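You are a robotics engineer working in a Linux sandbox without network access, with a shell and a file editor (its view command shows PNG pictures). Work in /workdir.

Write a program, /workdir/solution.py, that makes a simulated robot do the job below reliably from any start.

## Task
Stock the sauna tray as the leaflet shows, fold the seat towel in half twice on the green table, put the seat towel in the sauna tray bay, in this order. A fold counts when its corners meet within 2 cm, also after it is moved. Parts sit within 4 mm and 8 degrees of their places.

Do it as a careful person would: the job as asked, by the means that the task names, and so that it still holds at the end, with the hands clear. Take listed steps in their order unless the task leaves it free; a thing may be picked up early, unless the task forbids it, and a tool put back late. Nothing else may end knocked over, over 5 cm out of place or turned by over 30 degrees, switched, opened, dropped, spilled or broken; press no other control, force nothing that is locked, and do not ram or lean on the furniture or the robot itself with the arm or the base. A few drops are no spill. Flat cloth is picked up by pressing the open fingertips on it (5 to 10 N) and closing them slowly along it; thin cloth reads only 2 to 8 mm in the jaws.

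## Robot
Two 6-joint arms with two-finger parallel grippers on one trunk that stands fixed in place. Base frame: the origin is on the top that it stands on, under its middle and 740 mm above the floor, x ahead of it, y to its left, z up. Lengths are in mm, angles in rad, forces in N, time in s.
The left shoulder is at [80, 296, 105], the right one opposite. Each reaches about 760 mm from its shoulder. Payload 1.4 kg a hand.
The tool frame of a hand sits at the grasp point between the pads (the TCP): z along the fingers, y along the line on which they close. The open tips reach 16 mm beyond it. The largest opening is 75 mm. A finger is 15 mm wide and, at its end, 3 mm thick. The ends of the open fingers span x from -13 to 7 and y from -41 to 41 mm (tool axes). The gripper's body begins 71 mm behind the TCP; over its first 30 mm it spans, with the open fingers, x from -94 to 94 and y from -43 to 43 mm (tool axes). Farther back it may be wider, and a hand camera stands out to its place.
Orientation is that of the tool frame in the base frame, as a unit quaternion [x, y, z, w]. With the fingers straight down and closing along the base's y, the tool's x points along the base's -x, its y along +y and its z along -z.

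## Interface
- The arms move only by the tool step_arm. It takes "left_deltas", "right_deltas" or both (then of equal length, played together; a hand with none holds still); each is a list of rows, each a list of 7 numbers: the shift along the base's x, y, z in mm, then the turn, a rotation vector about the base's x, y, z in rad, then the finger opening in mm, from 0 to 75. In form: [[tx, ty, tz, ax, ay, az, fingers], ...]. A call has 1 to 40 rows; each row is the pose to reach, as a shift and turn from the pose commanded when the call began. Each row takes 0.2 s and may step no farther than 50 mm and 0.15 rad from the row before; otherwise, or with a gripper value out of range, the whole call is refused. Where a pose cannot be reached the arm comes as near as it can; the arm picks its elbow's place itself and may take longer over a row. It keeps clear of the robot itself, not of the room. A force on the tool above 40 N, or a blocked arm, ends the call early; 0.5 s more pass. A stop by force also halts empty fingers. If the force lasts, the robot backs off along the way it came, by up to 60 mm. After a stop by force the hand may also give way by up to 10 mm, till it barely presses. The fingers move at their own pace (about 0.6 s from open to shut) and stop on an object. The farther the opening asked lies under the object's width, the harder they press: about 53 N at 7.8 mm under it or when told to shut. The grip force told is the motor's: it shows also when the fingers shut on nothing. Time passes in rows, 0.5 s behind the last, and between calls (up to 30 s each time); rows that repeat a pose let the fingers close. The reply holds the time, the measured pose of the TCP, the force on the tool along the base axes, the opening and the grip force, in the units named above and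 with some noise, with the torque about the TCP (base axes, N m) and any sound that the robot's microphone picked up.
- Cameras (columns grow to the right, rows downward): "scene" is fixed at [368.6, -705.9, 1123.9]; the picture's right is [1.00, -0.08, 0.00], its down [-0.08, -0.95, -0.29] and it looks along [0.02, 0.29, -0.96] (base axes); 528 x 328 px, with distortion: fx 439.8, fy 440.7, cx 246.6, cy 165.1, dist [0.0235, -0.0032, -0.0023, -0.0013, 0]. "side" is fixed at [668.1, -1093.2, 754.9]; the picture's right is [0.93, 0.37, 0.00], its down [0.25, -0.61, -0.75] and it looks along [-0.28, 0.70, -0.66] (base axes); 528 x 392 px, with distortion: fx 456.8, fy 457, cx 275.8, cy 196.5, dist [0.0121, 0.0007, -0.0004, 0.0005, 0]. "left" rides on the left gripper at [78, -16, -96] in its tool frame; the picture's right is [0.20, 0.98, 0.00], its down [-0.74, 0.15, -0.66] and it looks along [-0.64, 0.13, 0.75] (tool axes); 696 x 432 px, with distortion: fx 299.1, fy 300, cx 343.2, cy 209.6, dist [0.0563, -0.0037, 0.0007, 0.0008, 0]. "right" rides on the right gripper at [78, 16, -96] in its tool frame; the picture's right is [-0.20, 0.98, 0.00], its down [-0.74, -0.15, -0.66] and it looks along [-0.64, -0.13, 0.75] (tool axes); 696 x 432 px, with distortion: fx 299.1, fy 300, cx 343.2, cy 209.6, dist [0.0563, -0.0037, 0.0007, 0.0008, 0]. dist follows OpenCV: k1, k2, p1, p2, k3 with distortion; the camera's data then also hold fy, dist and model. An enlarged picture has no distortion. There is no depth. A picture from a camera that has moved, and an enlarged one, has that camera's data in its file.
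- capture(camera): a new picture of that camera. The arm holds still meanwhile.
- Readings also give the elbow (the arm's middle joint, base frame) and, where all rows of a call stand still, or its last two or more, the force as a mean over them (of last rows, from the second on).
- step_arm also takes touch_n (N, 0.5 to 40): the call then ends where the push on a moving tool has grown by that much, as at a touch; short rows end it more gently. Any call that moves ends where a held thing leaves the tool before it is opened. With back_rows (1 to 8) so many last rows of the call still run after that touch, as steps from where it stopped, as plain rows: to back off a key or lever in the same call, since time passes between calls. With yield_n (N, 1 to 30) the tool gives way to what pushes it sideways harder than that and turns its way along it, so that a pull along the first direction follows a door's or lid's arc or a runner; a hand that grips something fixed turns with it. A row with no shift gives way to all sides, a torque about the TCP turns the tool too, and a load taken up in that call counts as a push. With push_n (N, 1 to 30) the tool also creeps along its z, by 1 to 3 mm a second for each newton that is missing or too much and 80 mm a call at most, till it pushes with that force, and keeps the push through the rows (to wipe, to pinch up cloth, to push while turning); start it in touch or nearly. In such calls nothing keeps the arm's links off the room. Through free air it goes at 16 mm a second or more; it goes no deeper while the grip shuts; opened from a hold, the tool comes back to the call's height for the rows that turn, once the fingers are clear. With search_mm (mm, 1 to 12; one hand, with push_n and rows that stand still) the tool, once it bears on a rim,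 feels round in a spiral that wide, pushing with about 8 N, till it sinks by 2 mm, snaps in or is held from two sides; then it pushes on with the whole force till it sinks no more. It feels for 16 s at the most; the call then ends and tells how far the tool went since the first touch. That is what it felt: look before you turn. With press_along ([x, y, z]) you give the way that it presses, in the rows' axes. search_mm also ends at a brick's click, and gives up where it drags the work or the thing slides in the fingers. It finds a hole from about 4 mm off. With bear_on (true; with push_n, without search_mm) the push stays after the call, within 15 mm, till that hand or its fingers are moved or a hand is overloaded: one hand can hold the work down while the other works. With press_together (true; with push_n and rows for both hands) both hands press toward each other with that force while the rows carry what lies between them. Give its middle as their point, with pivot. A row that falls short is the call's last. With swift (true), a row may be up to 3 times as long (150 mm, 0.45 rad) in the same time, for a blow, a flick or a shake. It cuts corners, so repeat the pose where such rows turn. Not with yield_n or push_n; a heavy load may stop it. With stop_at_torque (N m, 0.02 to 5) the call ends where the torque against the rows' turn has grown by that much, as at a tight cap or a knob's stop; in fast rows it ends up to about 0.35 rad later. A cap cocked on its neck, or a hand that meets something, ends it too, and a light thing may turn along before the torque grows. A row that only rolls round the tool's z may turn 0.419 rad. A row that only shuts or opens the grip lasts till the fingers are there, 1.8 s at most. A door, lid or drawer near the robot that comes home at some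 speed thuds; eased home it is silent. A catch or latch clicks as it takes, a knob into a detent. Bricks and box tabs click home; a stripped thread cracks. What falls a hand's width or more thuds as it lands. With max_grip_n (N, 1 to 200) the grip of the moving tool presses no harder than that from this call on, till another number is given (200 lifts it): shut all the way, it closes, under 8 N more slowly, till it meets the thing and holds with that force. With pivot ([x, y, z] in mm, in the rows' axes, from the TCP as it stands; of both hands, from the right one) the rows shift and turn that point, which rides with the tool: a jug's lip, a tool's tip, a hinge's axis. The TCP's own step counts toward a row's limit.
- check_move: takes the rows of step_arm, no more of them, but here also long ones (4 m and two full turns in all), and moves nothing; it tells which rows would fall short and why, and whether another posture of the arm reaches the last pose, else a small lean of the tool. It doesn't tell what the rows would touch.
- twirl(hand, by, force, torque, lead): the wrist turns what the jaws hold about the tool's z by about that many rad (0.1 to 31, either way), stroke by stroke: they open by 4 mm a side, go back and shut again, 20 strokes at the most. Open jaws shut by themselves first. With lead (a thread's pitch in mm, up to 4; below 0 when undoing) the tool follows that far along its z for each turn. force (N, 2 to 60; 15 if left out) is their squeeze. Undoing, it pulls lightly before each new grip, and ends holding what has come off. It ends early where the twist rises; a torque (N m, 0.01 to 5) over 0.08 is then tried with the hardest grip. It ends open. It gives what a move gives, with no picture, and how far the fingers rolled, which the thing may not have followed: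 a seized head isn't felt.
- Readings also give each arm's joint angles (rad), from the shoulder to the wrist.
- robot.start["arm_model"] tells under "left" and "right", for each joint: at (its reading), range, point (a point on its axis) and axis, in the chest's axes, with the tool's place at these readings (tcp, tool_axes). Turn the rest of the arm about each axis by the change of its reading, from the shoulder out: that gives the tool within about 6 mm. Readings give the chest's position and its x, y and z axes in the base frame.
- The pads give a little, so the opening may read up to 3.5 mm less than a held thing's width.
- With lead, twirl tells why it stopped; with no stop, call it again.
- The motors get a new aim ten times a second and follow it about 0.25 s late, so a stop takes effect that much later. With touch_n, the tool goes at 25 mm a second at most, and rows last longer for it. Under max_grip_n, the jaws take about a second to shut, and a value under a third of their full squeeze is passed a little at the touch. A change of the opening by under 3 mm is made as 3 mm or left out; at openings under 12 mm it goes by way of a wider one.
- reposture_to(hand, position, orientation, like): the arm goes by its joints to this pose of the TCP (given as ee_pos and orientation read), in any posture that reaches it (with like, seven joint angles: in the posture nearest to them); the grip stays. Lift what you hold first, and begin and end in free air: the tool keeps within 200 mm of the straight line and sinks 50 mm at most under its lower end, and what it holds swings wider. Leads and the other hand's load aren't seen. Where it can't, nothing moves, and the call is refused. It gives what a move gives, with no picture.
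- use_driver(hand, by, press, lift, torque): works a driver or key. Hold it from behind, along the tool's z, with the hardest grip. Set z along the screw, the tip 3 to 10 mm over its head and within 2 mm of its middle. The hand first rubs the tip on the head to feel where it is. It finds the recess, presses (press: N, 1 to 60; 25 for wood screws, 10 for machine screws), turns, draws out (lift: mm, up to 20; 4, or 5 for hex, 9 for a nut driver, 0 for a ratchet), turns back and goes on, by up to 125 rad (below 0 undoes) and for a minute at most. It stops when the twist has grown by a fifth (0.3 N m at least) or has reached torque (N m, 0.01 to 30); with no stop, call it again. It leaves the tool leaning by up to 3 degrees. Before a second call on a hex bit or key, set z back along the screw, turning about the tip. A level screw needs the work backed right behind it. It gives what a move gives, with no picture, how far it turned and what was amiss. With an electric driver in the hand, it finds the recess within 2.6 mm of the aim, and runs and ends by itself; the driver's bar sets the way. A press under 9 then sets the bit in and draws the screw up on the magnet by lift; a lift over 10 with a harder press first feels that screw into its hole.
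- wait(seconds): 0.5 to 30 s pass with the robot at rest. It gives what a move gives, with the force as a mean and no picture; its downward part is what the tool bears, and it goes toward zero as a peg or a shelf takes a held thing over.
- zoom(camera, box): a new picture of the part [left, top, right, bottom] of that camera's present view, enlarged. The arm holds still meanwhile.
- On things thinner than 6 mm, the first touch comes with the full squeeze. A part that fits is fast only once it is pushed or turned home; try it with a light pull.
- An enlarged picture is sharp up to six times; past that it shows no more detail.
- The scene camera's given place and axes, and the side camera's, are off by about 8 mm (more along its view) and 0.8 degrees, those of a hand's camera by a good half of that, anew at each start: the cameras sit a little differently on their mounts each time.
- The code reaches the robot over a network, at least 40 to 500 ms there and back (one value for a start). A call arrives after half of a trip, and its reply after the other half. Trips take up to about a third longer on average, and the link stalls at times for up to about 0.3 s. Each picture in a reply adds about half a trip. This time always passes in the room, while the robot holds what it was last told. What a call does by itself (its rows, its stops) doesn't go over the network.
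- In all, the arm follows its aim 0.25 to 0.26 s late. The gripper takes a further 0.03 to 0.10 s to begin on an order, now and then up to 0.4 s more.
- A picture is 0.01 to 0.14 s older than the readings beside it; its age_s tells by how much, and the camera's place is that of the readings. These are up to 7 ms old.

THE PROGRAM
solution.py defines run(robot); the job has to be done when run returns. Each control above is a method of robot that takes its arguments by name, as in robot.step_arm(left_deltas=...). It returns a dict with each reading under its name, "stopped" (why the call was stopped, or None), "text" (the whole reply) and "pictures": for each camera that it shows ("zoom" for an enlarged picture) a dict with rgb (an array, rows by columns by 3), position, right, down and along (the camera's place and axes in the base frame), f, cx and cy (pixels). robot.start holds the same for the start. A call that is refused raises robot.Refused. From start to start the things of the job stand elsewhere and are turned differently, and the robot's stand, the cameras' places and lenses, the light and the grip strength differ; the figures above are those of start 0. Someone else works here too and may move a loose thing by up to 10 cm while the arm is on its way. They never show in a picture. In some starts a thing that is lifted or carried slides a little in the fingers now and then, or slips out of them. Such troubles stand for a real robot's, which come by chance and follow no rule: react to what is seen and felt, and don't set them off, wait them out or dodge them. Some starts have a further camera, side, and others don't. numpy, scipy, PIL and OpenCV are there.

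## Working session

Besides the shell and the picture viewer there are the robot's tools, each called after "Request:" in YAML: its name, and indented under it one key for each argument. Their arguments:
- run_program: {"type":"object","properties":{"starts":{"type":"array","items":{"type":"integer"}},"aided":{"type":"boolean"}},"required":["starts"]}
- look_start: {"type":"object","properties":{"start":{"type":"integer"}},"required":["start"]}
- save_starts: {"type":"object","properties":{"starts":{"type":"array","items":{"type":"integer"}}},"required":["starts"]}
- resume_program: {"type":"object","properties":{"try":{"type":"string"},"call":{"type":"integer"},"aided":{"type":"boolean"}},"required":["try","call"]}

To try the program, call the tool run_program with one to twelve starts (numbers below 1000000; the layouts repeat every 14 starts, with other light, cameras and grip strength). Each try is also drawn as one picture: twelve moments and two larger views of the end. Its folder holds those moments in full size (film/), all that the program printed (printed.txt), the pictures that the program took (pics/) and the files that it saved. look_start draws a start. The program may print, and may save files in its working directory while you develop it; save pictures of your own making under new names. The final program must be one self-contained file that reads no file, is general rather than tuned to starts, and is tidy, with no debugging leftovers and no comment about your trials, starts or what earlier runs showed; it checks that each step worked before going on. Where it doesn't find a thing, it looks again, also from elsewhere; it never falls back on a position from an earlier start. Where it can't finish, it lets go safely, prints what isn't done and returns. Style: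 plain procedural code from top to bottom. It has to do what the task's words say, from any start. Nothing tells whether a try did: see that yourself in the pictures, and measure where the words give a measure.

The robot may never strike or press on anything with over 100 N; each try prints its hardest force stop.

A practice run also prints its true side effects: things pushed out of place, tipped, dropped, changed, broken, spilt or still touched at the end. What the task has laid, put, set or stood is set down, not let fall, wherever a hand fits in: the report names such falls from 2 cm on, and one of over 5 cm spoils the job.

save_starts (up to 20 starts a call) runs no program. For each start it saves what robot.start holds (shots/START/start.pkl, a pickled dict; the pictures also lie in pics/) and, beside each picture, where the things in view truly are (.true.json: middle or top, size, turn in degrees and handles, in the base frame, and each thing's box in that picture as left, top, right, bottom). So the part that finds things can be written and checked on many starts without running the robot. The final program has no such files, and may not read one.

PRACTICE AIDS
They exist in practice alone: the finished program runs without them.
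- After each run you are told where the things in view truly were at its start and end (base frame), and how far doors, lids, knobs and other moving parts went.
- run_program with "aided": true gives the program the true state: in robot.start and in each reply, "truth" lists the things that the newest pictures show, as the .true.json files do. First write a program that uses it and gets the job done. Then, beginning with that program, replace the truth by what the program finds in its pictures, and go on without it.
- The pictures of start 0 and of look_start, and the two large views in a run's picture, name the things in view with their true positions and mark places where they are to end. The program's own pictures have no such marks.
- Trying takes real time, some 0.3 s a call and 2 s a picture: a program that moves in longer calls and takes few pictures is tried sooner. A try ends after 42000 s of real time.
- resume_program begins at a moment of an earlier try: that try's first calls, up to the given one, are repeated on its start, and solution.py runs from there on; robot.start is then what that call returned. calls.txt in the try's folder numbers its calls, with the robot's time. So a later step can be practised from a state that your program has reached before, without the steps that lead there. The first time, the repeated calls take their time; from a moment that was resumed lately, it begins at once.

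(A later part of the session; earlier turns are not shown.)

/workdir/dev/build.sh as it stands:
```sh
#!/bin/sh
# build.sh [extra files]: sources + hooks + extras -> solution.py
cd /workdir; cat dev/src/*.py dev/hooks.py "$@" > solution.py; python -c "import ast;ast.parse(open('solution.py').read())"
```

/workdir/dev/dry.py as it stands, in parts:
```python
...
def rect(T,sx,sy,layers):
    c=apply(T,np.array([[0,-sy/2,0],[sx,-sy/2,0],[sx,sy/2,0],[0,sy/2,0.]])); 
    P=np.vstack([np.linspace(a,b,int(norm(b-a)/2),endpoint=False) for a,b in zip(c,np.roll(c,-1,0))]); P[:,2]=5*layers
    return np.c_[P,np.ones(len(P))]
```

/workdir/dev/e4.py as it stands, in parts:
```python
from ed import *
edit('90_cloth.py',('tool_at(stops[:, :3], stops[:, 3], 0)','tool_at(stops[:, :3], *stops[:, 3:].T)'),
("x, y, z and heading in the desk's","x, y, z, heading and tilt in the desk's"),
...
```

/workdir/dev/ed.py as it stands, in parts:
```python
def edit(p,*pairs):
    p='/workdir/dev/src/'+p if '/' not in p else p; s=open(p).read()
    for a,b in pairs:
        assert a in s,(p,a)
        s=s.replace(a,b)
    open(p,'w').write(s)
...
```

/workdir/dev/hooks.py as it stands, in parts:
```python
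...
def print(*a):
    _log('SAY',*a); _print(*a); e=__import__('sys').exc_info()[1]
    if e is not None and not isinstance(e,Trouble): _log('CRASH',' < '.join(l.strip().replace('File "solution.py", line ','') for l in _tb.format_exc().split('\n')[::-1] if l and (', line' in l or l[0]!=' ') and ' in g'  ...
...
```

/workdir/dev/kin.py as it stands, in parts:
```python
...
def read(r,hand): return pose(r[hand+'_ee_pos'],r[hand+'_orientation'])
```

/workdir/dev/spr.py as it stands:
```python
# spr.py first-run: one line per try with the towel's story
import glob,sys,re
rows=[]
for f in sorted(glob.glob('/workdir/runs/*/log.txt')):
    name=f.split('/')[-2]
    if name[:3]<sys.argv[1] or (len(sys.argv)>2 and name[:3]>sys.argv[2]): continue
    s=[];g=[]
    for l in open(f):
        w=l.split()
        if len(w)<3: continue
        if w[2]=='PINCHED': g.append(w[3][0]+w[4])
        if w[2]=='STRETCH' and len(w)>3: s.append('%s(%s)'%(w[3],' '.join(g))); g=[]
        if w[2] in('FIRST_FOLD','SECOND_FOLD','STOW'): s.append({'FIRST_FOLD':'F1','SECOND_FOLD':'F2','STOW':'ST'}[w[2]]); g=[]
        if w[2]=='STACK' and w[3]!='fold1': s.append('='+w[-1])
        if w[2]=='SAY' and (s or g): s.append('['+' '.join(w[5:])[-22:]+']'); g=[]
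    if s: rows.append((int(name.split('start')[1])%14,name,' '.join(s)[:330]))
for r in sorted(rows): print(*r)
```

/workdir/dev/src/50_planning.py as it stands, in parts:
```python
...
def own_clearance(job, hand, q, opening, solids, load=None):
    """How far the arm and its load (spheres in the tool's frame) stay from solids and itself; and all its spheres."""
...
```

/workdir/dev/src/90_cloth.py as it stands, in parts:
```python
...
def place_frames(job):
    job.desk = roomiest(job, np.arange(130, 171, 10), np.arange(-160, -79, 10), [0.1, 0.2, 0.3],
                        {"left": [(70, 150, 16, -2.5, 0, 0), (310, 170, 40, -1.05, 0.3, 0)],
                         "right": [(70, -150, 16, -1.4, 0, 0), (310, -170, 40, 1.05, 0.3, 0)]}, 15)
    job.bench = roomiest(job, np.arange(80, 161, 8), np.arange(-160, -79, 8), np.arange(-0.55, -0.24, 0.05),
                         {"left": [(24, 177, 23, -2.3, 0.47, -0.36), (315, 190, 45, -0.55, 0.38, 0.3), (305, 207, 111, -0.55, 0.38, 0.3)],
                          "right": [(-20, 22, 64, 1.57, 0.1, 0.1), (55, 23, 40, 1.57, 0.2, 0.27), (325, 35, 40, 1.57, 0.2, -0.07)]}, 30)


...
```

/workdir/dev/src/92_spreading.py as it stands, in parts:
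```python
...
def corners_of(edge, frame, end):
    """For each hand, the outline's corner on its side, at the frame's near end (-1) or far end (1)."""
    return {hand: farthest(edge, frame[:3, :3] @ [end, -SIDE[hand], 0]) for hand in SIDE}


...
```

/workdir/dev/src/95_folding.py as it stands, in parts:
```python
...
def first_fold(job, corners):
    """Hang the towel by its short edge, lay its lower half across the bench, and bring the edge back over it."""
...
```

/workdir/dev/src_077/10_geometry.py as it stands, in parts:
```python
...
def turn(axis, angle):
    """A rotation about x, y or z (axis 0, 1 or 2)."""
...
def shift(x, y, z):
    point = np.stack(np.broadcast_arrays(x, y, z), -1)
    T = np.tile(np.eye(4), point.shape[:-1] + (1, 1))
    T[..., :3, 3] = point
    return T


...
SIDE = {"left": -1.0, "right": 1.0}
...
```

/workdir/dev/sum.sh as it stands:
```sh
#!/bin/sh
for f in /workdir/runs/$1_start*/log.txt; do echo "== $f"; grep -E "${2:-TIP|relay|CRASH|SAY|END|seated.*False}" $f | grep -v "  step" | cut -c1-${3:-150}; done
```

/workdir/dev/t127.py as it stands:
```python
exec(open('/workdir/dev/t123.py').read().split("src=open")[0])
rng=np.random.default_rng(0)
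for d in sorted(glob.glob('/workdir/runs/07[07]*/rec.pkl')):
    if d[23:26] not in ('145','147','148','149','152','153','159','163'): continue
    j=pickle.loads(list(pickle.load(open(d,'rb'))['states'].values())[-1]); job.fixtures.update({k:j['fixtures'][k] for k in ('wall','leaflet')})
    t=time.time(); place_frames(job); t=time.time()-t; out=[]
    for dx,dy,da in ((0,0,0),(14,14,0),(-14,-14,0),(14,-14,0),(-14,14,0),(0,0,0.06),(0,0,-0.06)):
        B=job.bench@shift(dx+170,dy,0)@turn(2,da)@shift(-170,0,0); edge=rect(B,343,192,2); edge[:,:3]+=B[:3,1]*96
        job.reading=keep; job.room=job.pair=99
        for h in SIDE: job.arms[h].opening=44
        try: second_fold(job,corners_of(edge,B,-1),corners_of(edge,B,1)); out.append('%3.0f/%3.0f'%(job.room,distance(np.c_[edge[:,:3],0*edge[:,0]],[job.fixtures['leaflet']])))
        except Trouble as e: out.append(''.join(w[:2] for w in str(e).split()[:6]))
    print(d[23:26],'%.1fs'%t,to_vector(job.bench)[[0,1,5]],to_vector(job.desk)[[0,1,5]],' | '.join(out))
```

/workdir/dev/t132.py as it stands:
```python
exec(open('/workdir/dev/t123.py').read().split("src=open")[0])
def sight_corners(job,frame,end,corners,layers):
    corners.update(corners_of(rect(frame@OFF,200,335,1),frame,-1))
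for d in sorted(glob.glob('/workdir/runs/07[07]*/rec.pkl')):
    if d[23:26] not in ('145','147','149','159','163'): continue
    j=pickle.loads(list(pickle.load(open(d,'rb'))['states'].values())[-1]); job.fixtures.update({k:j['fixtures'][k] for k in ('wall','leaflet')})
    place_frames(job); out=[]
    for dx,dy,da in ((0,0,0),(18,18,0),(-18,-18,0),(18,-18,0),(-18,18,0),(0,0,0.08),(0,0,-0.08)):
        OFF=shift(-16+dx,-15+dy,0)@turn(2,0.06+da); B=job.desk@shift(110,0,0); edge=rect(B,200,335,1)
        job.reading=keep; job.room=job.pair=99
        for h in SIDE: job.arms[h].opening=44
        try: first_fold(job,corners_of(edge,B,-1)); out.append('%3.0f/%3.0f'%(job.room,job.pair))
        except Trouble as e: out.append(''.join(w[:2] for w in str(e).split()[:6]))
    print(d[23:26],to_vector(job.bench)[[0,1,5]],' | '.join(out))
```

```bash
cd /workdir/dev && grep -n "def own_clearance" -A22 src/50_planning.py | cut -d- -f2- && grep -n "def solids_but" -A12 src/*.py | cut -d- -f3- && cat > t133.py <<'EOF'
exec(open('/workdir/dev/t132.py').read().split("for d in")[0])
j=pickle.loads(list(pickle.load(open('/workdir/runs/077_start159/rec.pkl','rb'))['states'].values())[-1]); job.fixtures.update({k:j['fixtures'][k] for k in ('wall','leaflet')})
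place_frames(job); dry(job,True); job.dry_gap=5
OFF=shift(-16,-15,0)@turn(2,0.06); B=job.desk@shift(110,0,0); edge=rect(B,200,335,1)
job.reading=keep
for h in SIDE: job.arms[h].opening=44
p0=play
def play(job,paths,openings=None,**o):
    p0(job,paths,openings,**o)
    for h,p in paths.items():
        r={k:own_clearance(job,h,p,5,[s])[0].min() for k,s in job.fixtures.items()}; r['self']=own_clearance(job,h,p,5,[])[0].min()
        if min(r.values())<15: print('     ',h,{k:round(v) for k,v in r.items() if v<15},p[-1])
first_fold(job,corners_of(edge,B,-1))
EOF
python t133.py | tail -n 16
```

```text
69:def own_clearance(job, hand, q, opening, solids, load=None):
    """How far the arm and its load (spheres in the tool's frame) stay from solids and itself; and all its spheres."""
    upper, fore, wrist, tool = true_links(job, hand, np.nan_to_num(q))
    fingers = moved(tool, np.vstack(hand_spheres(hand, opening) + ([] if load is None else [load])))
    base = moved(upper, LINK_SPHERES[0])
    arm = np.concatenate([fingers, moved(fore, LINK_SPHERES[1]), moved(wrist, LINK_SPHERES[2])], -2)
    return np.min([distance(arm, solids), 2 * distance(base[..., 1:, :], solids),
                   apart(fingers, base[..., LINK_SPHERES[0][:, 2] < 180, :]) - 2,
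                   apart(fingers, moved(shift(*arm_foot(hand)), FOOT_SPHERES)) + 3,
                   400 * joint_room(q)], 0), np.concatenate([arm, base], -2)


def clearance(job, hand, q, opening, solids, load=None):
    """How far the arm and its load stay from everything, in each posture."""
    other, rooms = np.vstack(body_now(job, OTHER[hand])[4:]), []
    for block in np.array_split(q.reshape(-1, 6), q.size // 1200 + 1):
        room, whole = own_clearance(job, hand, block, opening, solids, load)
        floor = np.minimum(ground(job, whole[:, 0]), TRAY_FLOOR)
        bulk = whole[:, (whole[:1, :, 3] > 12).any(0) | (np.arange(whole.shape[1]) % 7 == 0)]
        rooms.append(np.min([room, (whole[..., 2] - whole[..., 3]).min(-1) + 6 - floor, apart(bulk, other) - ARM_GAP], 0))
    return np.concatenate(rooms).reshape(q.shape[:-1])


src/50_planning.py:40:def solids_but(job, *names):
    """The room, the tray, the towel and the parts, without the named ones. A lost part may be in its pocket."""
    lying = [name for name in PARTS if not job.load or name != job.load.name]
    things = {name: part_solid(name, job.poses.get(name, pocket_pose(job, name))) for name in lying}
    things.update(job.fixtures, towel=job.towel)
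    return [thing for name, thing in things.items() if thing and name not in names] + tray_solids(job)


def distance(balls, solids):
    """How far each set of spheres stays from the solids."""
    centres = balls[..., :3].reshape(-1, 3).astype(np.float32)
    nearest = np.full(len(centres), 200, np.float32)
    for thing in solids:
8 r [ 284. -246.   24.] lean 3 room 90 pair 96
4 r [ 284. -246.   24.] lean 3 room 90 pair 98
9 r [ 299. -240.   24.] lean 9 room 90 pair 98
3 r [ 304. -238.   25.] lean 9 room 90 pair 97
20 l [279.  62. 418.] lean 50 room 33 | r [ 334. -234.  418.] lean 53 room 33 pair 104
30 l [ 146. -183.  418.] lean 72 room 24 | r [ 431. -279.  418.] lean 60 room 34 pair 59
30 l [205. 133. 208.] lean 15 room 25 | r [490.  38. 208.] lean 40 room 33 pair 61
12 l [160.  -9.  98.] lean 15 room 58 | r [ 445. -105.   98.] lean 10 room 34 pair 69
11 l [160. -91.  45.] lean 22 room 11 | r [ 449. -178.   46.] lean 9 room 42 pair 39
      left {'trunk': 11} [1.44 0.44 1.59 0.76 1.84 0.14]
3 l [160. -91.  32.] lean 22 room 11 | r [ 449. -178.   33.] lean 9 room 51 pair 38
      left {'trunk': 11} [1.44 0.45 1.63 0.71 1.84 0.14]
4 l [141. -98.  39.] lean 22 room -8 | r [ 447. -198.   39.] lean 9 room 48 pair 39
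      left {'trunk': -8} [1.49 0.47 1.58 0.75 1.86 0.18]
5 l [136. -92. 102.] lean 22 room -4 | r [ 446. -201.  104.] lean 10 room 37 pair 45
      left {'trunk': -4} [1.5  0.41 1.4  0.99 1.86 0.19]
```

```bash
cd /workdir/dev && python - <<'EOF'
from ed import *
edit('90_cloth.py',('''                         {"left": [(24, 177, 23, -2.3, 0.47, -0.36), (315, 190, 45, -0.55, 0.38, 0.3), (305, 207, 111, -0.55, 0.38, 0.3)],
''','''                         {"left": [(24, 26, 34, -0.93, 0.35, -0.16), (24, 177, 23, -2.3, 0.47, -0.36),
                                   (315, 190, 45, -0.55, 0.38, 0.3), (305, 207, 111, -0.55, 0.38, 0.3)],
'''))
EOF
python t132.py; python t127.py
```

```text
145 [136.  -96.   -0.3]   6/ 53 |  -2/ 71 |  16/ 36 |  10/ 58 | -17/ 49 |  -7/ 37 |  20/ 70
147 [ 144.  -112.    -0.4]  26/ 50 |  18/ 67 |  26/ 32 |  18/ 55 |   2/ 45 |  12/ 34 |  26/ 67
149 [ 136.  -104.    -0.4]  18/ 56 |  11/ 71 |  20/ 38 |  13/ 61 |  -6/ 52 |   4/ 41 |  20/ 71
159 [136.  -96.   -0.3]   6/ 53 |  -2/ 71 |  16/ 36 |  22/ 58 | -17/ 49 |  -7/ 37 |  20/ 70
163 [ 136.  -104.    -0.4]  18/ 56 |  11/ 71 |  20/ 38 |  20/ 61 |  -6/ 52 |   4/ 41 |  20/ 71
145 0.2s [136.  -96.   -0.3] [ 150.  -120.     0.2]   9/ 11 |  -1/ -1 |   6/ 25 |   4/ -2 |   4/ 25 |   5/ 15 |   8/  6
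147 0.2s [ 144.  -112.    -0.4] [ 150.  -120.     0.2]  13/ 30 |   3/ 16 |   9/ 43 |  10/ 16 |  13/ 43 |   9/ 34 |  20/ 25
148 0.3s [ 128.   -104.     -0.45] [ 140.  -120.     0.2]  17/ 36 |   4/ 22 |   4/ 50 |  10/ 22 |   5/ 50 |  12/ 40 |  20/ 31
149 0.2s [ 136.  -104.    -0.4] [ 150.  -120.     0.2]   6/ 38 |   5/ 24 |  10/ 52 |  12/ 24 |   7/ 52 |   9/ 41 |  13/ 34
152 0.3s [136.  -88.   -0.4] [ 150.  -120.     0.2]  18/ 32 |   4/ 18 |   6/ 46 |  17/ 18 |   9/ 46 |  16/ 37 |  22/ 26
153 0.3s [ 144.  -104.    -0.4] [ 150.  -120.     0.2]  18/142 |  20/128 |  16/156 |  16/128 |  18/156 |  15/145 |  24/138
159 0.2s [136.  -96.   -0.3] [ 150.  -120.     0.2]  10/ 16 |  -8/  3 |   6/ 30 |   3/  3 |   1/ 30 |   7/ 21 |   7/ 11
163 0.2s [ 136.  -104.    -0.4] [ 150.  -120.     0.2]  18/ 39 |   5/ 25 |  10/ 53 |  13/ 25 |  10/ 53 |  12/ 43 |  19/ 34
```

```bash
cd /workdir && sh dev/build.sh dev/xlib.py && python dev/names.py; rm -rf runs/06[3-9]_*/pics runs/07[1-6]_*/pics; df -h . | tail -1
```

```text
unused ['run'] twice ['i'] lines 2570
/dev/vda        252G  5.4G   76G   7% /
```

Request:
run_program:
  starts: [166,167,170,171,172,173,175,177]
  aided: true

```text
start 166: the program ran to its end; ended at 1008 s after 540 calls; force stops 0; side effects: none; picture: runs/082_start166/film.png
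truly, at the start (base frame, mm): tar shampoo bottle middle [381.0, -262.0, 57.0], turned -43.0 degrees; lotion bottle middle [256.0, -347.0, 52.0], turned -31.0 degrees; birch scent bottle middle [262.0, -477.0, 49.0], turned -61.0 degrees; sauna honey bottle middle [157.0, -282.0, 40.0], turned -98.0 degrees; tar soap bar middle [334.0, -365.0, 35.0], turned -176.0 degrees; sauna sand timer middle [437.0, -307.0, 9.0], turned -49.0 degrees; nail brush middle [402.0, -199.0, 43.0], turned -82.0 degrees; pumice stone middle [128.0, -384.0, 38.0], turned 112.0 degrees; seat towel middle [240.0, -164.0, 21.0], its own corners [[210.0, -152.0, 3.0], [114.0, -163.0, 6.0], [216.0, -281.0, 4.0], [318.0, -46.0, 3.0]], 28% lying open; green table top [375.0, -191.0, 0.0], turned -45.0 degrees; sauna tray bay top [541.0, -463.0, 5.0], turned -45.0 degrees; sauna tray middle [502.0, -502.0, 15.0], turned -45.0 degrees; leaflet middle [726.0, -233.0, 133.0], turned -46.0 degrees
truly, at the end (base frame, mm): tar shampoo bottle middle [465.0, -675.0, 63.0], turned -72.0 degrees; lotion bottle middle [331.0, -538.0, 58.0], turned -61.0 degrees; birch scent bottle middle [420.0, -630.0, 55.0], turned -167.0 degrees; sauna honey bottle middle [376.0, -586.0, 46.0], turned 169.0 degrees; tar soap bar middle [506.0, -628.0, 41.0], turned 135.0 degrees; sauna sand timer middle [460.0, -582.0, 71.0], turned -45.0 degrees; nail brush middle [418.0, -540.0, 49.0], turned -45.0 degrees; pumice stone middle [372.0, -496.0, 44.0], turned 134.0 degrees; seat towel middle [541.0, -454.0, 18.0], its own corners [[533.0, -576.0, 21.0], [528.0, -585.0, 14.0], [524.0, -578.0, 9.0], [518.0, -564.0, 31.0]], 27% lying open; green table top [375.0, -191.0, 0.0], turned -45.0 degrees; sauna tray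 bay top [541.0, -463.0, 5.0], turned -45.0 degrees
The tray is stocked, and the folded towel lies in its bay.
540 t1007 END cpu 202 rss 489 8

start 167: the program ran to its end; ended at 824 s after 479 calls; force stops 0; side effects: none; picture: runs/082_start167/film.png
truly, at the start (base frame, mm): tar shampoo bottle middle [446.0, -171.0, 57.0], turned -172.0 degrees; lotion bottle middle [266.0, -372.0, 52.0], turned -109.0 degrees; birch scent bottle middle [258.0, -497.0, 49.0], turned 87.0 degrees; sauna honey bottle middle [221.0, -420.0, 40.0], turned -56.0 degrees; tar soap bar middle [302.0, -447.0, 35.0], turned -28.0 degrees; sauna sand timer middle [441.0, -292.0, 9.0], turned -46.0 degrees; nail brush middle [399.0, -223.0, 43.0], turned -173.0 degrees; pumice stone middle [377.0, -371.0, 38.0], turned -64.0 degrees; seat towel middle [232.0, -166.0, 21.0], its own corners [[199.0, -159.0, 3.0], [106.0, -171.0, 4.0], [215.0, -284.0, 6.0], [327.0, -31.0, 3.0]], 29% lying open; green table top [375.0, -191.0, 0.0], turned -45.0 degrees; sauna tray bay top [541.0, -463.0, 5.0], turned -45.0 degrees; sauna tray middle [502.0, -502.0, 15.0], turned -45.0 degrees
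truly, at the end (base frame, mm): tar shampoo bottle middle [466.0, -675.0, 63.0], turned 143.0 degrees; lotion bottle middle [330.0, -538.0, 58.0], turned -139.0 degrees; birch scent bottle middle [422.0, -631.0, 55.0], turned 58.0 degrees; sauna honey bottle middle [377.0, -584.0, 46.0], turned -131.0 degrees; tar soap bar middle [505.0, -627.0, 41.0], turned -45.0 degrees; sauna sand timer middle [460.0, -582.0, 71.0], turned -45.0 degrees; nail brush middle [418.0, -542.0, 49.0], turned -45.0 degrees; pumice stone middle [372.0, -496.0, 44.0], turned -45.0 degrees; seat towel middle [536.0, -460.0, 17.0], its own corners [[534.0, -586.0, 19.0], [530.0, -588.0, 13.0], [521.0, -582.0, 9.0], [522.0, -574.0, 29.0]], 26% lying open; green table top [375.0, -191.0, 0.0], turned -45.0 degrees; sauna tray bay top [541.0, -463.0, 5.0], turned -45.0 degrees
The tray is stocked, and the folded towel lies in its bay.
479 t823 END cpu 128 rss 430 8

start 170: the program did not end by itself; ended at 832 s after 673 calls; force stops 0; side effects: none; picture: runs/082_start170/film.png
truly, at the start (base frame, mm): tar shampoo bottle middle [453.0, -198.0, 57.0], turned -25.0 degrees; lotion bottle middle [154.0, -330.0, 52.0], turned 131.0 degrees; birch scent bottle middle [250.0, -316.0, 49.0], turned -47.0 degrees; sauna honey bottle middle [179.0, -428.0, 40.0], turned -138.0 degrees; tar soap bar middle [300.0, -375.0, 35.0], turned 103.0 degrees; sauna sand timer middle [482.0, -267.0, 9.0], turned -44.0 degrees; nail brush middle [354.0, -253.0, 43.0], turned -136.0 degrees; pumice stone middle [242.0, -461.0, 38.0], turned 78.0 degrees; seat towel middle [217.0, -139.0, 21.0], its own corners [[182.0, -137.0, 3.0], [99.0, -172.0, 3.0], [236.0, -263.0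, 3.0], [270.0, 8.0, 3.0]], 29% lying open; green table top [375.0, -191.0, 0.0], turned -45.0 degrees; sauna tray bay top [541.0, -463.0, 5.0], turned -45.0 degrees; sauna tray middle [502.0, -502.0, 15.0], turned -45.0 degrees
truly, at the end (base frame, mm): tar shampoo bottle middle [596.0, -461.0, 25.0], turned 142.0 degrees; lotion bottle middle [154.0, -330.0, 52.0], turned 131.0 degrees; birch scent bottle middle [250.0, -316.0, 49.0], turned -47.0 degrees; sauna honey bottle middle [179.0, -428.0, 40.0], turned -138.0 degrees; tar soap bar middle [506.0, -627.0, 41.0], turned 135.0 degrees; sauna sand timer middle [460.0, -582.0, 71.0], turned -45.0 degrees; nail brush middle [418.0, -539.0, 49.0], turned -45.0 degrees; pumice stone middle [375.0, -497.0, 44.0], turned 135.0 degrees; seat towel middle [217.0, -139.0, 21.0], its own corners [[182.0, -137.0, 3.0], [99.0, -172.0, 3.0], [236.0, -263.0, 3.0], [270.0, 8.0, 3.0]], 29% lying open; green table top [375.0, -191.0, 0.0], turned -45.0 degrees; sauna tray bay top [541.0, -463.0, 5.0], turned -45.0 degrees
Trying again: the nail brush has slid in the fingers.
Trying again: the soap has slid in the fingers.
Trying again: the sand timer slipped in the fingers.
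Trying again: the tar bottle is no longer where it was.
Trying again: the tar bottle is no longer where it was.
Trying again: the tar bottle slipped in the fingers.
Trying again: the tar bottle is not to be seen.
Trying again: the tar bottle is no longer where it was.
Trying again: the tar bottle is not to be seen.

start 171: the program ran to its end; ended at 962 s after 582 calls; force stops 0; side effects: none; picture: runs/082_start171/film.png
truly, at the start (base frame, mm): tar shampoo bottle middle [389.0, -237.0, 57.0], turned 175.0 degrees; lotion bottle middle [214.0, -383.0, 52.0], turned 178.0 degrees; birch scent bottle middle [288.0, -411.0, 49.0], turned -101.0 degrees; sauna honey bottle middle [158.0, -332.0, 40.0], turned 169.0 degrees; tar soap bar middle [381.0, -367.0, 35.0], turned 99.0 degrees; sauna sand timer middle [453.0, -283.0, 9.0], turned -45.0 degrees; nail brush middle [314.0, -304.0, 43.0], turned -63.0 degrees; pumice stone middle [256.0, -505.0, 38.0], turned 50.0 degrees; seat towel middle [253.0, -141.0, 22.0], its own corners [[225.0, -122.0, 3.0], [132.0, -112.0, 5.0], [191.0, -238.0, 6.0], [366.0, -44.0, 3.0]], 27% lying open; green table top [375.0, -191.0, 0.0], turned -45.0 degrees; sauna tray bay top [541.0, -463.0, 5.0], turned -45.0 degrees; sauna tray middle [502.0, -502.0, 15.0], turned -45.0 degrees
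truly, at the end (base frame, mm): tar shampoo bottle middle [466.0, -675.0, 63.0], turned 130.0 degrees; lotion bottle middle [329.0, -538.0, 58.0], turned 162.0 degrees; birch scent bottle middle [420.0, -629.0, 55.0], turned 1.0 degrees; sauna honey bottle middle [376.0, -585.0, 46.0], turned 32.0 degrees; tar soap bar middle [505.0, -627.0, 41.0], turned 135.0 degrees; sauna sand timer middle [459.0, -581.0, 71.0], turned -45.0 degrees; nail brush middle [418.0, -540.0, 49.0], turned -45.0 degrees; pumice stone middle [373.0, -497.0, 44.0], turned 134.0 degrees; seat towel middle [548.0, -441.0, 20.0], its own corners [[546.0, -558.0, 39.0], [535.0, -565.0, 28.0], [528.0, -555.0, 9.0], [534.0, -546.0, 50.0]], 26% lying open; green table top [375.0, -191.0, 0.0], turned -45.0 degrees; sauna tray bay top [541.0, -463.0, 5.0], turned -45.0 degrees
Trying again: the pumice stone is no longer where it was.
The tray is stocked, and the folded towel lies in its bay.
582 t961 END cpu 174 rss 514 8

start 172: the program ran to its end; ended at 1535 s after 846 calls; force stops 0; side effects: none; picture: runs/082_start172/film.png
truly, at the start (base frame, mm): tar shampoo bottle middle [276.0, -354.0, 57.0], turned 41.0 degrees; lotion bottle middle [181.0, -398.0, 52.0], turned 44.0 degrees; birch scent bottle middle [251.0, -510.0, 49.0], turned -149.0 degrees; sauna honey bottle middle [205.0, -336.0, 40.0], turned -26.0 degrees; tar soap bar middle [345.0, -394.0, 35.0], turned 67.0 degrees; sauna sand timer middle [434.0, -319.0, 9.0], turned -55.0 degrees; nail brush middle [361.0, -245.0, 43.0], turned -32.0 degrees; pumice stone middle [414.0, -196.0, 38.0], turned -63.0 degrees; seat towel middle [245.0, -123.0, 20.0], its own corners [[211.0, -122.0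, 3.0], [119.0, -150.0, 8.0], [253.0, -246.0, 3.0], [328.0, 33.0, 3.0]], 31% lying open; green table top [375.0, -191.0, 0.0], turned -45.0 degrees; sauna tray bay top [541.0, -463.0, 5.0], turned -45.0 degrees; sauna tray middle [502.0, -502.0, 15.0], turned -45.0 degrees; leaflet middle [789.0, -281.0, 133.0], turned -49.0 degrees
truly, at the end (base frame, mm): tar shampoo bottle middle [467.0, -675.0, 63.0], turned 56.0 degrees; lotion bottle middle [332.0, -537.0, 58.0], turned 58.0 degrees; birch scent bottle middle [422.0, -628.0, 55.0], turned 151.0 degrees; sauna honey bottle middle [379.0, -585.0, 46.0], turned 152.0 degrees; tar soap bar middle [506.0, -630.0, 41.0], turned 134.0 degrees; sauna sand timer middle [459.0, -583.0, 71.0], turned -45.0 degrees; nail brush middle [419.0, -542.0, 49.0], turned 134.0 degrees; pumice stone middle [375.0, -495.0, 44.0], turned 135.0 degrees; seat towel middle [540.0, -455.0, 18.0], its own corners [[529.0, -572.0, 21.0], [525.0, -589.0, 11.0], [515.0, -577.0, 9.0], [518.0, -564.0, 28.0]], 28% lying open; green table top [375.0, -191.0, 0.0], turned -45.0 degrees; sauna tray bay top [543.0, -463.0, 5.0], turned -45.0 degrees
Trying again: the nail brush slipped in the fingers.
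Trying again: the nail brush is no longer where it was.
Trying again: the nail brush is no longer where it was.
Trying again: the hand has no way to take the nail brush where it was.
Trying again: the fingers missed the nail brush.
The tray is stocked, and the folded towel lies in its bay.
846 t1534 END cpu 349 rss 791 8

start 173: the program ran to its end; ended at 2159 s after 1126 calls; force stops 0; side effects: none; picture: runs/082_start173/film.png
truly, at the start (base frame, mm): tar shampoo bottle middle [388.0, -264.0, 57.0], turned -25.0 degrees; lotion bottle middle [365.0, -385.0, 52.0], turned -46.0 degrees; birch scent bottle middle [437.0, -216.0, 49.0], turned 81.0 degrees; sauna honey bottle middle [242.0, -450.0, 40.0], turned 152.0 degrees; tar soap bar middle [311.0, -420.0, 35.0], turned -40.0 degrees; sauna sand timer middle [450.0, -310.0, 9.0], turned -46.0 degrees; nail brush middle [344.0, -304.0, 43.0], turned 30.0 degrees; pumice stone middle [219.0, -338.0, 38.0], turned 52.0 degrees; seat towel middle [266.0, -129.0, 20.0], its own corners [[229.0, -116.0, 3.0], [138.0, -130.0, 7.0], [237.0, -246.0, 4.0], [341.0, -3.0, 3.0]], 28% lying open; green table top [375.0, -191.0, 0.0], turned -45.0 degrees; sauna tray bay top [541.0, -463.0, 5.0], turned -45.0 degrees; sauna tray middle [502.0, -502.0, 15.0], turned -45.0 degrees
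truly, at the end (base frame, mm): tar shampoo bottle middle [467.0, -675.0, 63.0], turned -71.0 degrees; lotion bottle middle [332.0, -539.0, 58.0], turned -78.0 degrees; birch scent bottle middle [422.0, -631.0, 55.0], turned 165.0 degrees; sauna honey bottle middle [376.0, -585.0, 46.0], turned -164.0 degrees; tar soap bar middle [506.0, -627.0, 41.0], turned -45.0 degrees; sauna sand timer middle [461.0, -582.0, 71.0], turned -45.0 degrees; nail brush middle [417.0, -541.0, 49.0], turned -45.0 degrees; pumice stone middle [374.0, -498.0, 44.0], turned -44.0 degrees; seat towel middle [407.0, -33.0, 16.0], its own corners [[403.0, 37.0, 6.0], [445.0, -200.0, 3.0], [483.0, -136.0, 3.0], [458.0, 127.0, 3.0]], 30% lying open; green table top [375.0, -191.0, 0.0], turned -45.0 degrees; sauna tray bay top [542.0, -463.0, 5.0], turned -45.0 degrees
Trying again: the sand timer slipped in the fingers.
Trying again: the sand timer has slid in the fingers.
Trying again: the sand timer has slid in the fingers.
Trying again: the sand timer slipped in the fingers.
Trying again: the sand timer has slid in the fingers.
Trying again: the birch bottle slipped in the fingers.
Trying again: the right hand has no room to pinch the towel.
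Trying again: the towel would not lie flat.
SystemError: call cap
1126 t2159 END cpu 322 rss 752 8

start 175: the program ran to its end; ended at 1296 s after 623 calls; force stops 0; side effects: none; picture: runs/082_start175/film.png
truly, at the start (base frame, mm): tar shampoo bottle middle [359.0, -279.0, 57.0], turned 29.0 degrees; lotion bottle middle [349.0, -385.0, 52.0], turned -66.0 degrees; birch scent bottle middle [234.0, -344.0, 49.0], turned -147.0 degrees; sauna honey bottle middle [148.0, -348.0, 40.0], turned -157.0 degrees; tar soap bar middle [287.0, -465.0, 35.0], turned 36.0 degrees; sauna sand timer middle [446.0, -292.0, 9.0], turned -32.0 degrees; nail brush middle [223.0, -458.0, 43.0], turned 60.0 degrees; pumice stone middle [261.0, -387.0, 38.0], turned 59.0 degrees; seat towel middle [279.0, -169.0, 21.0], its own corners [[249.0, -160.0, 3.0], [154.0, -158.0, 5.0], [246.0, -286.0, 5.0], [402.0, -49.0, 3.0]], 30% lying open; green table top [375.0, -191.0, 0.0], turned -45.0 degrees; sauna tray bay top [541.0, -463.0, 5.0], turned -45.0 degrees; sauna tray middle [502.0, -502.0, 15.0], turned -45.0 degrees
truly, at the end (base frame, mm): tar shampoo bottle middle [467.0, -677.0, 63.0], turned 59.0 degrees; lotion bottle middle [331.0, -539.0, 58.0], turned -96.0 degrees; birch scent bottle middle [420.0, -629.0, 55.0], turned 95.0 degrees; sauna honey bottle middle [375.0, -585.0, 46.0], turned -147.0 degrees; tar soap bar middle [505.0, -628.0, 41.0], turned -45.0 degrees; sauna sand timer middle [459.0, -581.0, 71.0], turned 135.0 degrees; nail brush middle [418.0, -542.0, 49.0], turned -45.0 degrees; pumice stone middle [373.0, -496.0, 44.0], turned 135.0 degrees; seat towel middle [536.0, -458.0, 18.0], its own corners [[527.0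, -577.0, 23.0], [525.0, -589.0, 11.0], [515.0, -579.0, 9.0], [523.0, -573.0, 31.0]], 26% lying open; green table top [375.0, -191.0, 0.0], turned -45.0 degrees; sauna tray bay top [541.0, -463.0, 5.0], turned -45.0 degrees
Trying again: the sand timer is no longer where it was.
Trying again: the birch bottle slipped in the fingers.
Trying again: the birch bottle has slid in the fingers.
Trying again: the honey bottle slipped in the fingers.
The tray is stocked, and the folded towel lies in its bay.
623 t1294 END cpu 193 rss 505 8

start 177: the program ran to its end; ended at 873 s after 504 calls; force stops 0; side effects: none; picture: runs/082_start177/film.png
truly, at the start (base frame, mm): tar shampoo bottle middle [397.0, -239.0, 57.0], turned 113.0 degrees; lotion bottle middle [373.0, -379.0, 52.0], turned -59.0 degrees; birch scent bottle middle [272.0, -360.0, 49.0], turned -129.0 degrees; sauna honey bottle middle [160.0, -397.0, 40.0], turned -115.0 degrees; tar soap bar middle [319.0, -405.0, 35.0], turned -28.0 degrees; sauna sand timer middle [459.0, -298.0, 9.0], turned -41.0 degrees; nail brush middle [357.0, -283.0, 43.0], turned -65.0 degrees; pumice stone middle [205.0, -317.0, 38.0], turned 137.0 degrees; seat towel middle [283.0, -120.0, 21.0], its own corners [[249.0, -109.0, 3.0], [158.0, -122.0, 5.0], [261.0, -235.0, 5.0], [357.0, 1.0, 3.0]], 28% lying open; green table top [375.0, -191.0, 0.0], turned -45.0 degrees; sauna tray bay top [541.0, -463.0, 5.0], turned -45.0 degrees; sauna tray middle [502.0, -502.0, 15.0], turned -45.0 degrees; leaflet middle [726.0, -247.0, 133.0], turned -36.0 degrees
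truly, at the end (base frame, mm): tar shampoo bottle middle [467.0, -676.0, 63.0], turned 83.0 degrees; lotion bottle middle [331.0, -537.0, 58.0], turned -91.0 degrees; birch scent bottle middle [421.0, -630.0, 55.0], turned 21.0 degrees; sauna honey bottle middle [378.0, -584.0, 46.0], turned 93.0 degrees; tar soap bar middle [505.0, -627.0, 41.0], turned -44.0 degrees; sauna sand timer middle [459.0, -581.0, 71.0], turned -45.0 degrees; nail brush middle [417.0, -542.0, 49.0], turned -45.0 degrees; pumice stone middle [374.0, -496.0, 44.0], turned 136.0 degrees; seat towel middle [548.0, -452.0, 18.0], its own corners [[561.0, -568.0, 21.0], [545.0, -582.0, 9.0], [533.0, -579.0, 9.0], [545.0, -560.0, 27.0]], 27% lying open; green table top [375.0, -191.0, 0.0], turned -45.0 degrees; sauna tray bay top [541.0, -463.0, 5.0], turned -45.0 degrees
Trying again: the towel does not lie squarely in the bay.
Trying again: the towel is not to be seen.
Trying again: the towel is not to be seen.
Stopped because the towel is not to be seen. Not done: the towel is not laid in the bay.
504 t870 END cpu 149 rss 444 8
```

```bash
cd /workdir; python dev/spr.py 082 | cut -c1-300; sh dev/sum.sh 082 "STACK|SIDES" 130
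```

```text
3 082_start171 327(l4.8 r2.4) F1 F2 =21 ST =19 [towel lies in its bay.]
4 082_start172 315(l3.0 r2.7) F1 F2 =20 ST =26 [towel lies in its bay.]
5 082_start173 304(l3.5 r3.5) 299(l4.7 r5.1) 316(l6.2 r3.5) 308(l4.7 r4.3) 341(l2.7 r5.1) [om to pinch the towel.] 265(l2.3 r3.9) [el would not lie flat.]
7 082_start175 308(l2.9 r2.5) F1 F2 =14 ST =16 [towel lies in its bay.]
9 082_start177 304(l3.0 r2.6) F1 F2 =27 ST =30 [e squarely in the bay.] [wel is not to be seen.] [wel is not to be seen.] [s not laid in the bay.]
12 082_start166 307(l6.0 r2.6) F1 F2 =20 ST =23 [towel lies in its bay.]
13 082_start167 303(l3.1 r2.5) F1 F2 =13 ST =17 [towel lies in its bay.]
== /workdir/runs/082_start166/log.txt
471 t859 SIDES 339 343 201 191
471 t859 STACK fold1 top-bottom near 11 2 10 far 11 4 2
514 t953 SIDES 170 181 206 188
514 t953 STACK fold2 -1 -5 3 | 9 -3 6 | 3 6 15 | -10 3 26 max 20
539 t1007 STACK bay 0 -3 9 | 8 -5 14 | 5 5 21 | -14 3 31 max 23
== /workdir/runs/082_start167/log.txt
414 t688 SIDES 342 346 201 196
414 t688 STACK fold1 top-bottom near 12 -2 7 far 0 0 0
455 t772 SIDES 165 176 201 198
455 t772 STACK fold2 -4 -5 3 | 4 -1 4 | 6 3 13 | -6 4 25 max 13
478 t823 STACK bay -4 -4 9 | 6 -2 13 | 8 3 19 | -9 3 29 max 17
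== /workdir/runs/082_start171/log.txt
512 t816 SIDES 338 343 200 196
512 t816 STACK fold1 top-bottom near 11 2 6 far 10 4 5
557 t909 SIDES 167 177 196 195
557 t909 STACK fold2 -5 -9 3 | 4 -5 8 | 9 7 14 | -8 7 26 max 21
581 t961 STACK bay -6 -5 9 | 6 -7 28 | 9 6 39 | -8 6 50 max 19
== /workdir/runs/082_start172/log.txt
776 t1371 SIDES 338 345 202 188
776 t1371 STACK fold1 top-bottom near 16 6 11 far 13 6 3
820 t1474 SIDES 168 182 202 186
820 t1474 STACK fold2 -2 -8 3 | 11 -0 5 | -0 8 15 | -9 1 25 max 20
845 t1534 STACK bay -4 -6 9 | 12 -7 11 | 3 8 21 | -11 6 28 max 26
== /workdir/runs/082_start173/log.txt
== /workdir/runs/082_start175/log.txt
553 t1120 SIDES 338 345 199 195
553 t1120 STACK fold1 top-bottom near 13 4 7 far 12 2 4
598 t1231 SIDES 165 177 201 204
598 t1231 STACK fold2 -5 -6 3 | 7 -4 6 | 1 6 14 | -4 5 29 max 14
622 t1294 STACK bay -6 -5 9 | 8 -5 11 | 1 5 23 | -4 5 31 max 16
== /workdir/runs/082_start177/log.txt
433 t725 SIDES 336 342 200 190
433 t725 STACK fold1 top-bottom near 12 2 7 far 11 7 1
475 t817 SIDES 172 175 204 186
475 t817 STACK fold2 -5 -13 3 | 6 -7 4 | 5 11 14 | -7 9 23 max 27
500 t870 STACK bay 6 -8 9 | -4 -14 9 | 7 14 21 | -9 8 27 max 30
```

```bash
cd /workdir && cat dev/trk.py; python dev/trk.py 082_start166 082_start167 082_start171 082_start172 082_start175 082_start177 | cut -c1-170
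```

```text
# trk.py RUN...: the true corners L1..L4 through the second fold, in the strip's frame (origin: L1 before the fold)
exec(open('/workdir/dev/load.py').read())
for name in sys.argv[1:]:
    R=Replay(name); log=open(R.folder+'/log.txt').read().split('\n')
    n0=[int(l.split()[0]) for l in log if 'SECOND_FOLD' in l][-1]; n1=([int(l.split()[0]) for l in log if 'STOW' in l]+[len(R.rec['calls'])])[0]
    job=R.job(n0); F=None; last=None; print(name)
    for n in range(n0,n1+1):
        t=R.truth(n).get('seat towel')
        if not t or not R.rec['calls'][n-1][2]['pictures']: continue
        C=np.array(t['own_corners'])
        if F is None:
            b=apply(inv(job.bench),C); o=np.argsort(b[:,0]); near=o[:2][np.argsort(b[o[:2],2])]; far=o[2:]
            L1=[i for i in far if (i-near[0])%2][0]; L2=[i for i in far if i!=L1][0]; order=[L1,L2,near[1],near[0]]
            F=shift(*C[L1,:2],0)@turn(2,heading(C[L1]-C[near[0]]))
        c=apply(inv(F),C[order]); job.reading=[c_[2] for c_ in R.rec['calls'][:n] if 'left_ee_pos' in c_[2]][-1]
        tip=(inv(F)@tool_now(job,'right')@shift(0,0,16))[:3,3]
        if last is None or abs(c-last).max()>1.5: print(n,' | '.join('%4.0f %3.0f %2.0f'%tuple(x) for x in c),' tip %4.0f %3.0f %2.0f'%tuple(tip),'gap',gap(job,'left'),gap(job,'right'))
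        last=c
        for e in R.rec['events']:
            if e[0]=='corner' and e[1]==n and n0<n<n1-2: print('     seen',apply(inv(F),e[2].point[None])[0,:2].round(),e[2].square)
082_start166
471    0   0  3 |   11   4  5 | -320   2 14 | -331   0  4  tip -437 -580 321 gap 44.1 44.3
     seen [-331.  191.] True
483   -1  -0  3 |   11   3  5 | -323   8 14 | -335   6  4  tip -436 -580 321 gap 4.7 44.3
     seen [-336.    8.] True
497   -8  -4  3 |    1  -3  5 | -303  11 36 | -307  18  3  tip -291  36  9 gap 4.6 6.5
501   -8  -4  3 |    1  -3  5 |  -73  21 88 |  -90  25 58  tip  -77  45 55 gap 4.6 5.8
     seen [-2. -6.] True
503   -8  -4  3 |    2  -2  5 |  -64  10 62 |  -81  15 32  tip  -68  34 28 gap 4.6 5.8
     seen [-4. -8.] True
513   -7  -5  3 |    3  -3  6 |   -3   6 15 |  -16   3 26  tip -435 -577 320 gap 44.2 25.9
082_start167
414   -0   0  3 |    9   2  3 | -320  -2 17 | -331  -0 10  tip -453 -536 311 gap 44.0 44.2
     seen [-331.  190.] True
425   -1  -0  3 |    7   3  4 | -324   5 15 | -334   8 10  tip -453 -535 312 gap 4.5 44.2
     seen [-332.    5.] True
437   -7  -3  3 |    1   0  4 | -300   9 37 | -307  17  4  tip -287  34  7 gap 4.5 7.3
441   -7  -3  3 |    1   0  4 |  -70  15 90 |  -85  21 59  tip  -71  38 55 gap 4.2 6.2
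     seen [ 5. -6.] True
443   -7  -3  3 |    1   0  4 |  -58  12 65 |  -73  17 34  tip  -59  35 31 gap 4.2 6.2
     seen [ 5. -6.] True
454   -5  -3  3 |    3   0  4 |    5   4 13 |   -8   6 25  tip -453 -535 312 gap 44.0 26.0
082_start171
512    0  -0  3 |   10   4  8 | -320   1 14 | -331  -0  8  tip -470 -551 330 gap 44.0 44.0
     seen [-336.  194.] True
524   -2  -1  3 |    8   3  8 | -325   7 13 | -335   7  8  tip -470 -551 330 gap 4.4 44.0
529   -2  -1  3 |    8   3  8 | -325   7 11 | -335   7  8  tip -333  21 47 gap 4.4 75.2
     seen [-337.    5.] True
538   -9  -5  3 |    0  -1  8 | -300  14 37 | -291  19  8  tip -291  35  7 gap 4.4 6.4
542   -9  -5  3 |    0  -1  8 |  -78  21 88 |  -81  27 60  tip  -76  43 56 gap 4.4 6.0
     seen [ 1. -6.] True
544   -8  -6  3 |   -1  -1  8 |  -65  16 61 |  -68  24 32  tip  -62  39 29 gap 4.4 6.0
     seen [ 1. -6.] True
556   -7  -6  3 |    2  -2  8 |    7   9 14 |  -10  10 26  tip -465 -554 331 gap 44.4 25.6
082_start172
776    0   0  3 |   12   6  6 | -317   6 14 | -333   0  3  tip -419 -544 309 gap 44.1 44.1
     seen [-333.  192.] True
788    0   0  3 |   12   6  5 | -319   9 14 | -335   6  3  tip -419 -544 309 gap 4.6 44.1
     seen [-332.    1.] True
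802   -6  -4  3 |    7   2  5 | -298   8 25 | -310  17  3  tip -290  28  9 gap 4.6 7.2
806   -6  -4  3 |    7   2  5 |  -73  24 73 |  -90  29 56  tip  -74  44 54 gap 4.6 6.5
     seen [ 9. -7.] True
808   -6  -4  3 |    7   2  5 |  -55  10 48 |  -72  16 32  tip  -57  31 29 gap 4.6 6.5
     seen [ 9. -8.] True
819    3  -3  3 |   16   5  5 |    5  13 15 |   -4   6 25  tip -417 -545 307 gap 43.7 25.8
082_start175
553    0   0  3 |   12   3  7 | -317   4 17 | -330  -0 10  tip -468 -558 333 gap 44.3 43.9
     seen [-334.  197.] True
567   -1  -0  3 |   11   2  7 | -321   9 16 | -334   6 10  tip -469 -558 333 gap 4.3 43.9
     seen [-335.    4.] True
580  -11  -5  3 |    1  -3  7 | -296  13 39 | -294  16  7  tip -290  35  7 gap 4.3 6.8
584  -11  -5  3 |    1  -3  7 |  -75  22 86 |  -82  29 55  tip  -75  46 54 gap 4.3 6.5
     seen [-0. -7.] True
586  -11  -7  3 |   -0  -4  7 |  -63  17 61 |  -70  24 30  tip  -63  40 29 gap 4.3 6.5
589  -13  -8  3 |   -1  -6  7 |  -64  15 61 |  -71  22 31  tip  -64  39 29 gap 44.3 6.5
     seen [-10.  -9.] True
597  -13  -8  3 |   -1  -6  6 |   -7   4 14 |  -12   3 29  tip -470 -558 328 gap 44.3 25.9
082_start177
433    0   0  3 |   11   7  4 | -319   2 17 | -331   0 10  tip -490 -535 333 gap 44.0 44.1
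     seen [-334.  199.] True
444    0   0  3 |   11   7  5 | -321   6 15 | -334   5 10  tip -491 -536 333 gap 4.5 44.1
     seen [-336.   11.] True
458   -6  -3  3 |    6   2  4 | -301   9 35 | -308  16  8  tip -291  38  6 gap 4.4 7.2
462   -6  -3  3 |    6   2  4 |  -73  23 88 |  -90  26 64  tip  -76  49 53 gap 4.2 6.5
     seen [3. 7.] False
464   -6  -3  3 |    6   2  4 |  -60  18 63 |  -76  22 40  tip  -63  45 30 gap 4.2 6.5
     seen [3. 7.] False
474   -5  -4  3 |    7   3  4 |    6  21 14 |   -6  18 23  tip -487 -535 335 gap 44.5 25.7
```

```bash
cd /workdir && cat dev/ends.py dev/t122.py; python dev/ends.py 082_start166 082_start167 082_start171 082_start172 082_start175 082_start177
```

```text
# ends.py RUN...: the packet on the table, in the fingers and in the bay
exec(open('/workdir/dev/load.py').read())
ims=[];labs=[]
for name in sys.argv[1:]:
    R=Replay(name); log=open(R.folder+'/log.txt').read().split('\n'); last=lambda k:[int(l.split()[0]) for l in log if k in l][-1]
    for n in (last('STACK fold2')+1,last('TOOK'),last('GRIP'),last('STACK bay')):
        v=R.view(n); im=np.ascontiguousarray(pic(R.reply(n))['rgb'][:,:,::-1]); C=np.array(R.truth(n)['seat towel']['own_corners']); P=project(v,C); dots(im,P,r=2)
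        if v.camera=='scene':
            c=project(v,np.array([R.truth(n)['seat towel']['centre']]))[0]*0.6+0.4*P.mean(0); s=int(125*v.scale); im=cv2.getRectSubPix(im,(int(3.2*s),2*s),tuple(c))
        ims.append(im); labs.append(name[4:]+' %d'%n)
mont(ims,4,420,'/workdir/tmp/m.png',labs)
exec(open('/workdir/dev/load.py').read())
ims=[];labs=[]
for name in sys.argv[1:]:
    R=Replay(name); log=open(R.folder+'/log.txt').read().split('\n'); at=lambda k:[int(l.split()[0]) for l in log if k in l]
    n1=at('STOW')[-1]; c=at('CLOSER'); a=[n for n in c if n<n1]; b=[n for n in c if n>n1]
    for n in (a[-2],a[-1],b[0]):
        v=R.view(n); im=np.ascontiguousarray(pic(R.reply(n))['rgb'][:,:,::-1]); C=np.array(R.truth(n)['seat towel']['own_corners']); P=project(v,C); dots(im,P,r=1.5 and 1)
        ims.append(cv2.getRectSubPix(im,(360,240),(float(P.mean(0)[0]+40),float(np.clip(P.mean(0)[1],120,310))))); labs.append(name[4:]+' %d'%n)
mont(ims,3,560,'/workdir/tmp/m.png',labs)
```

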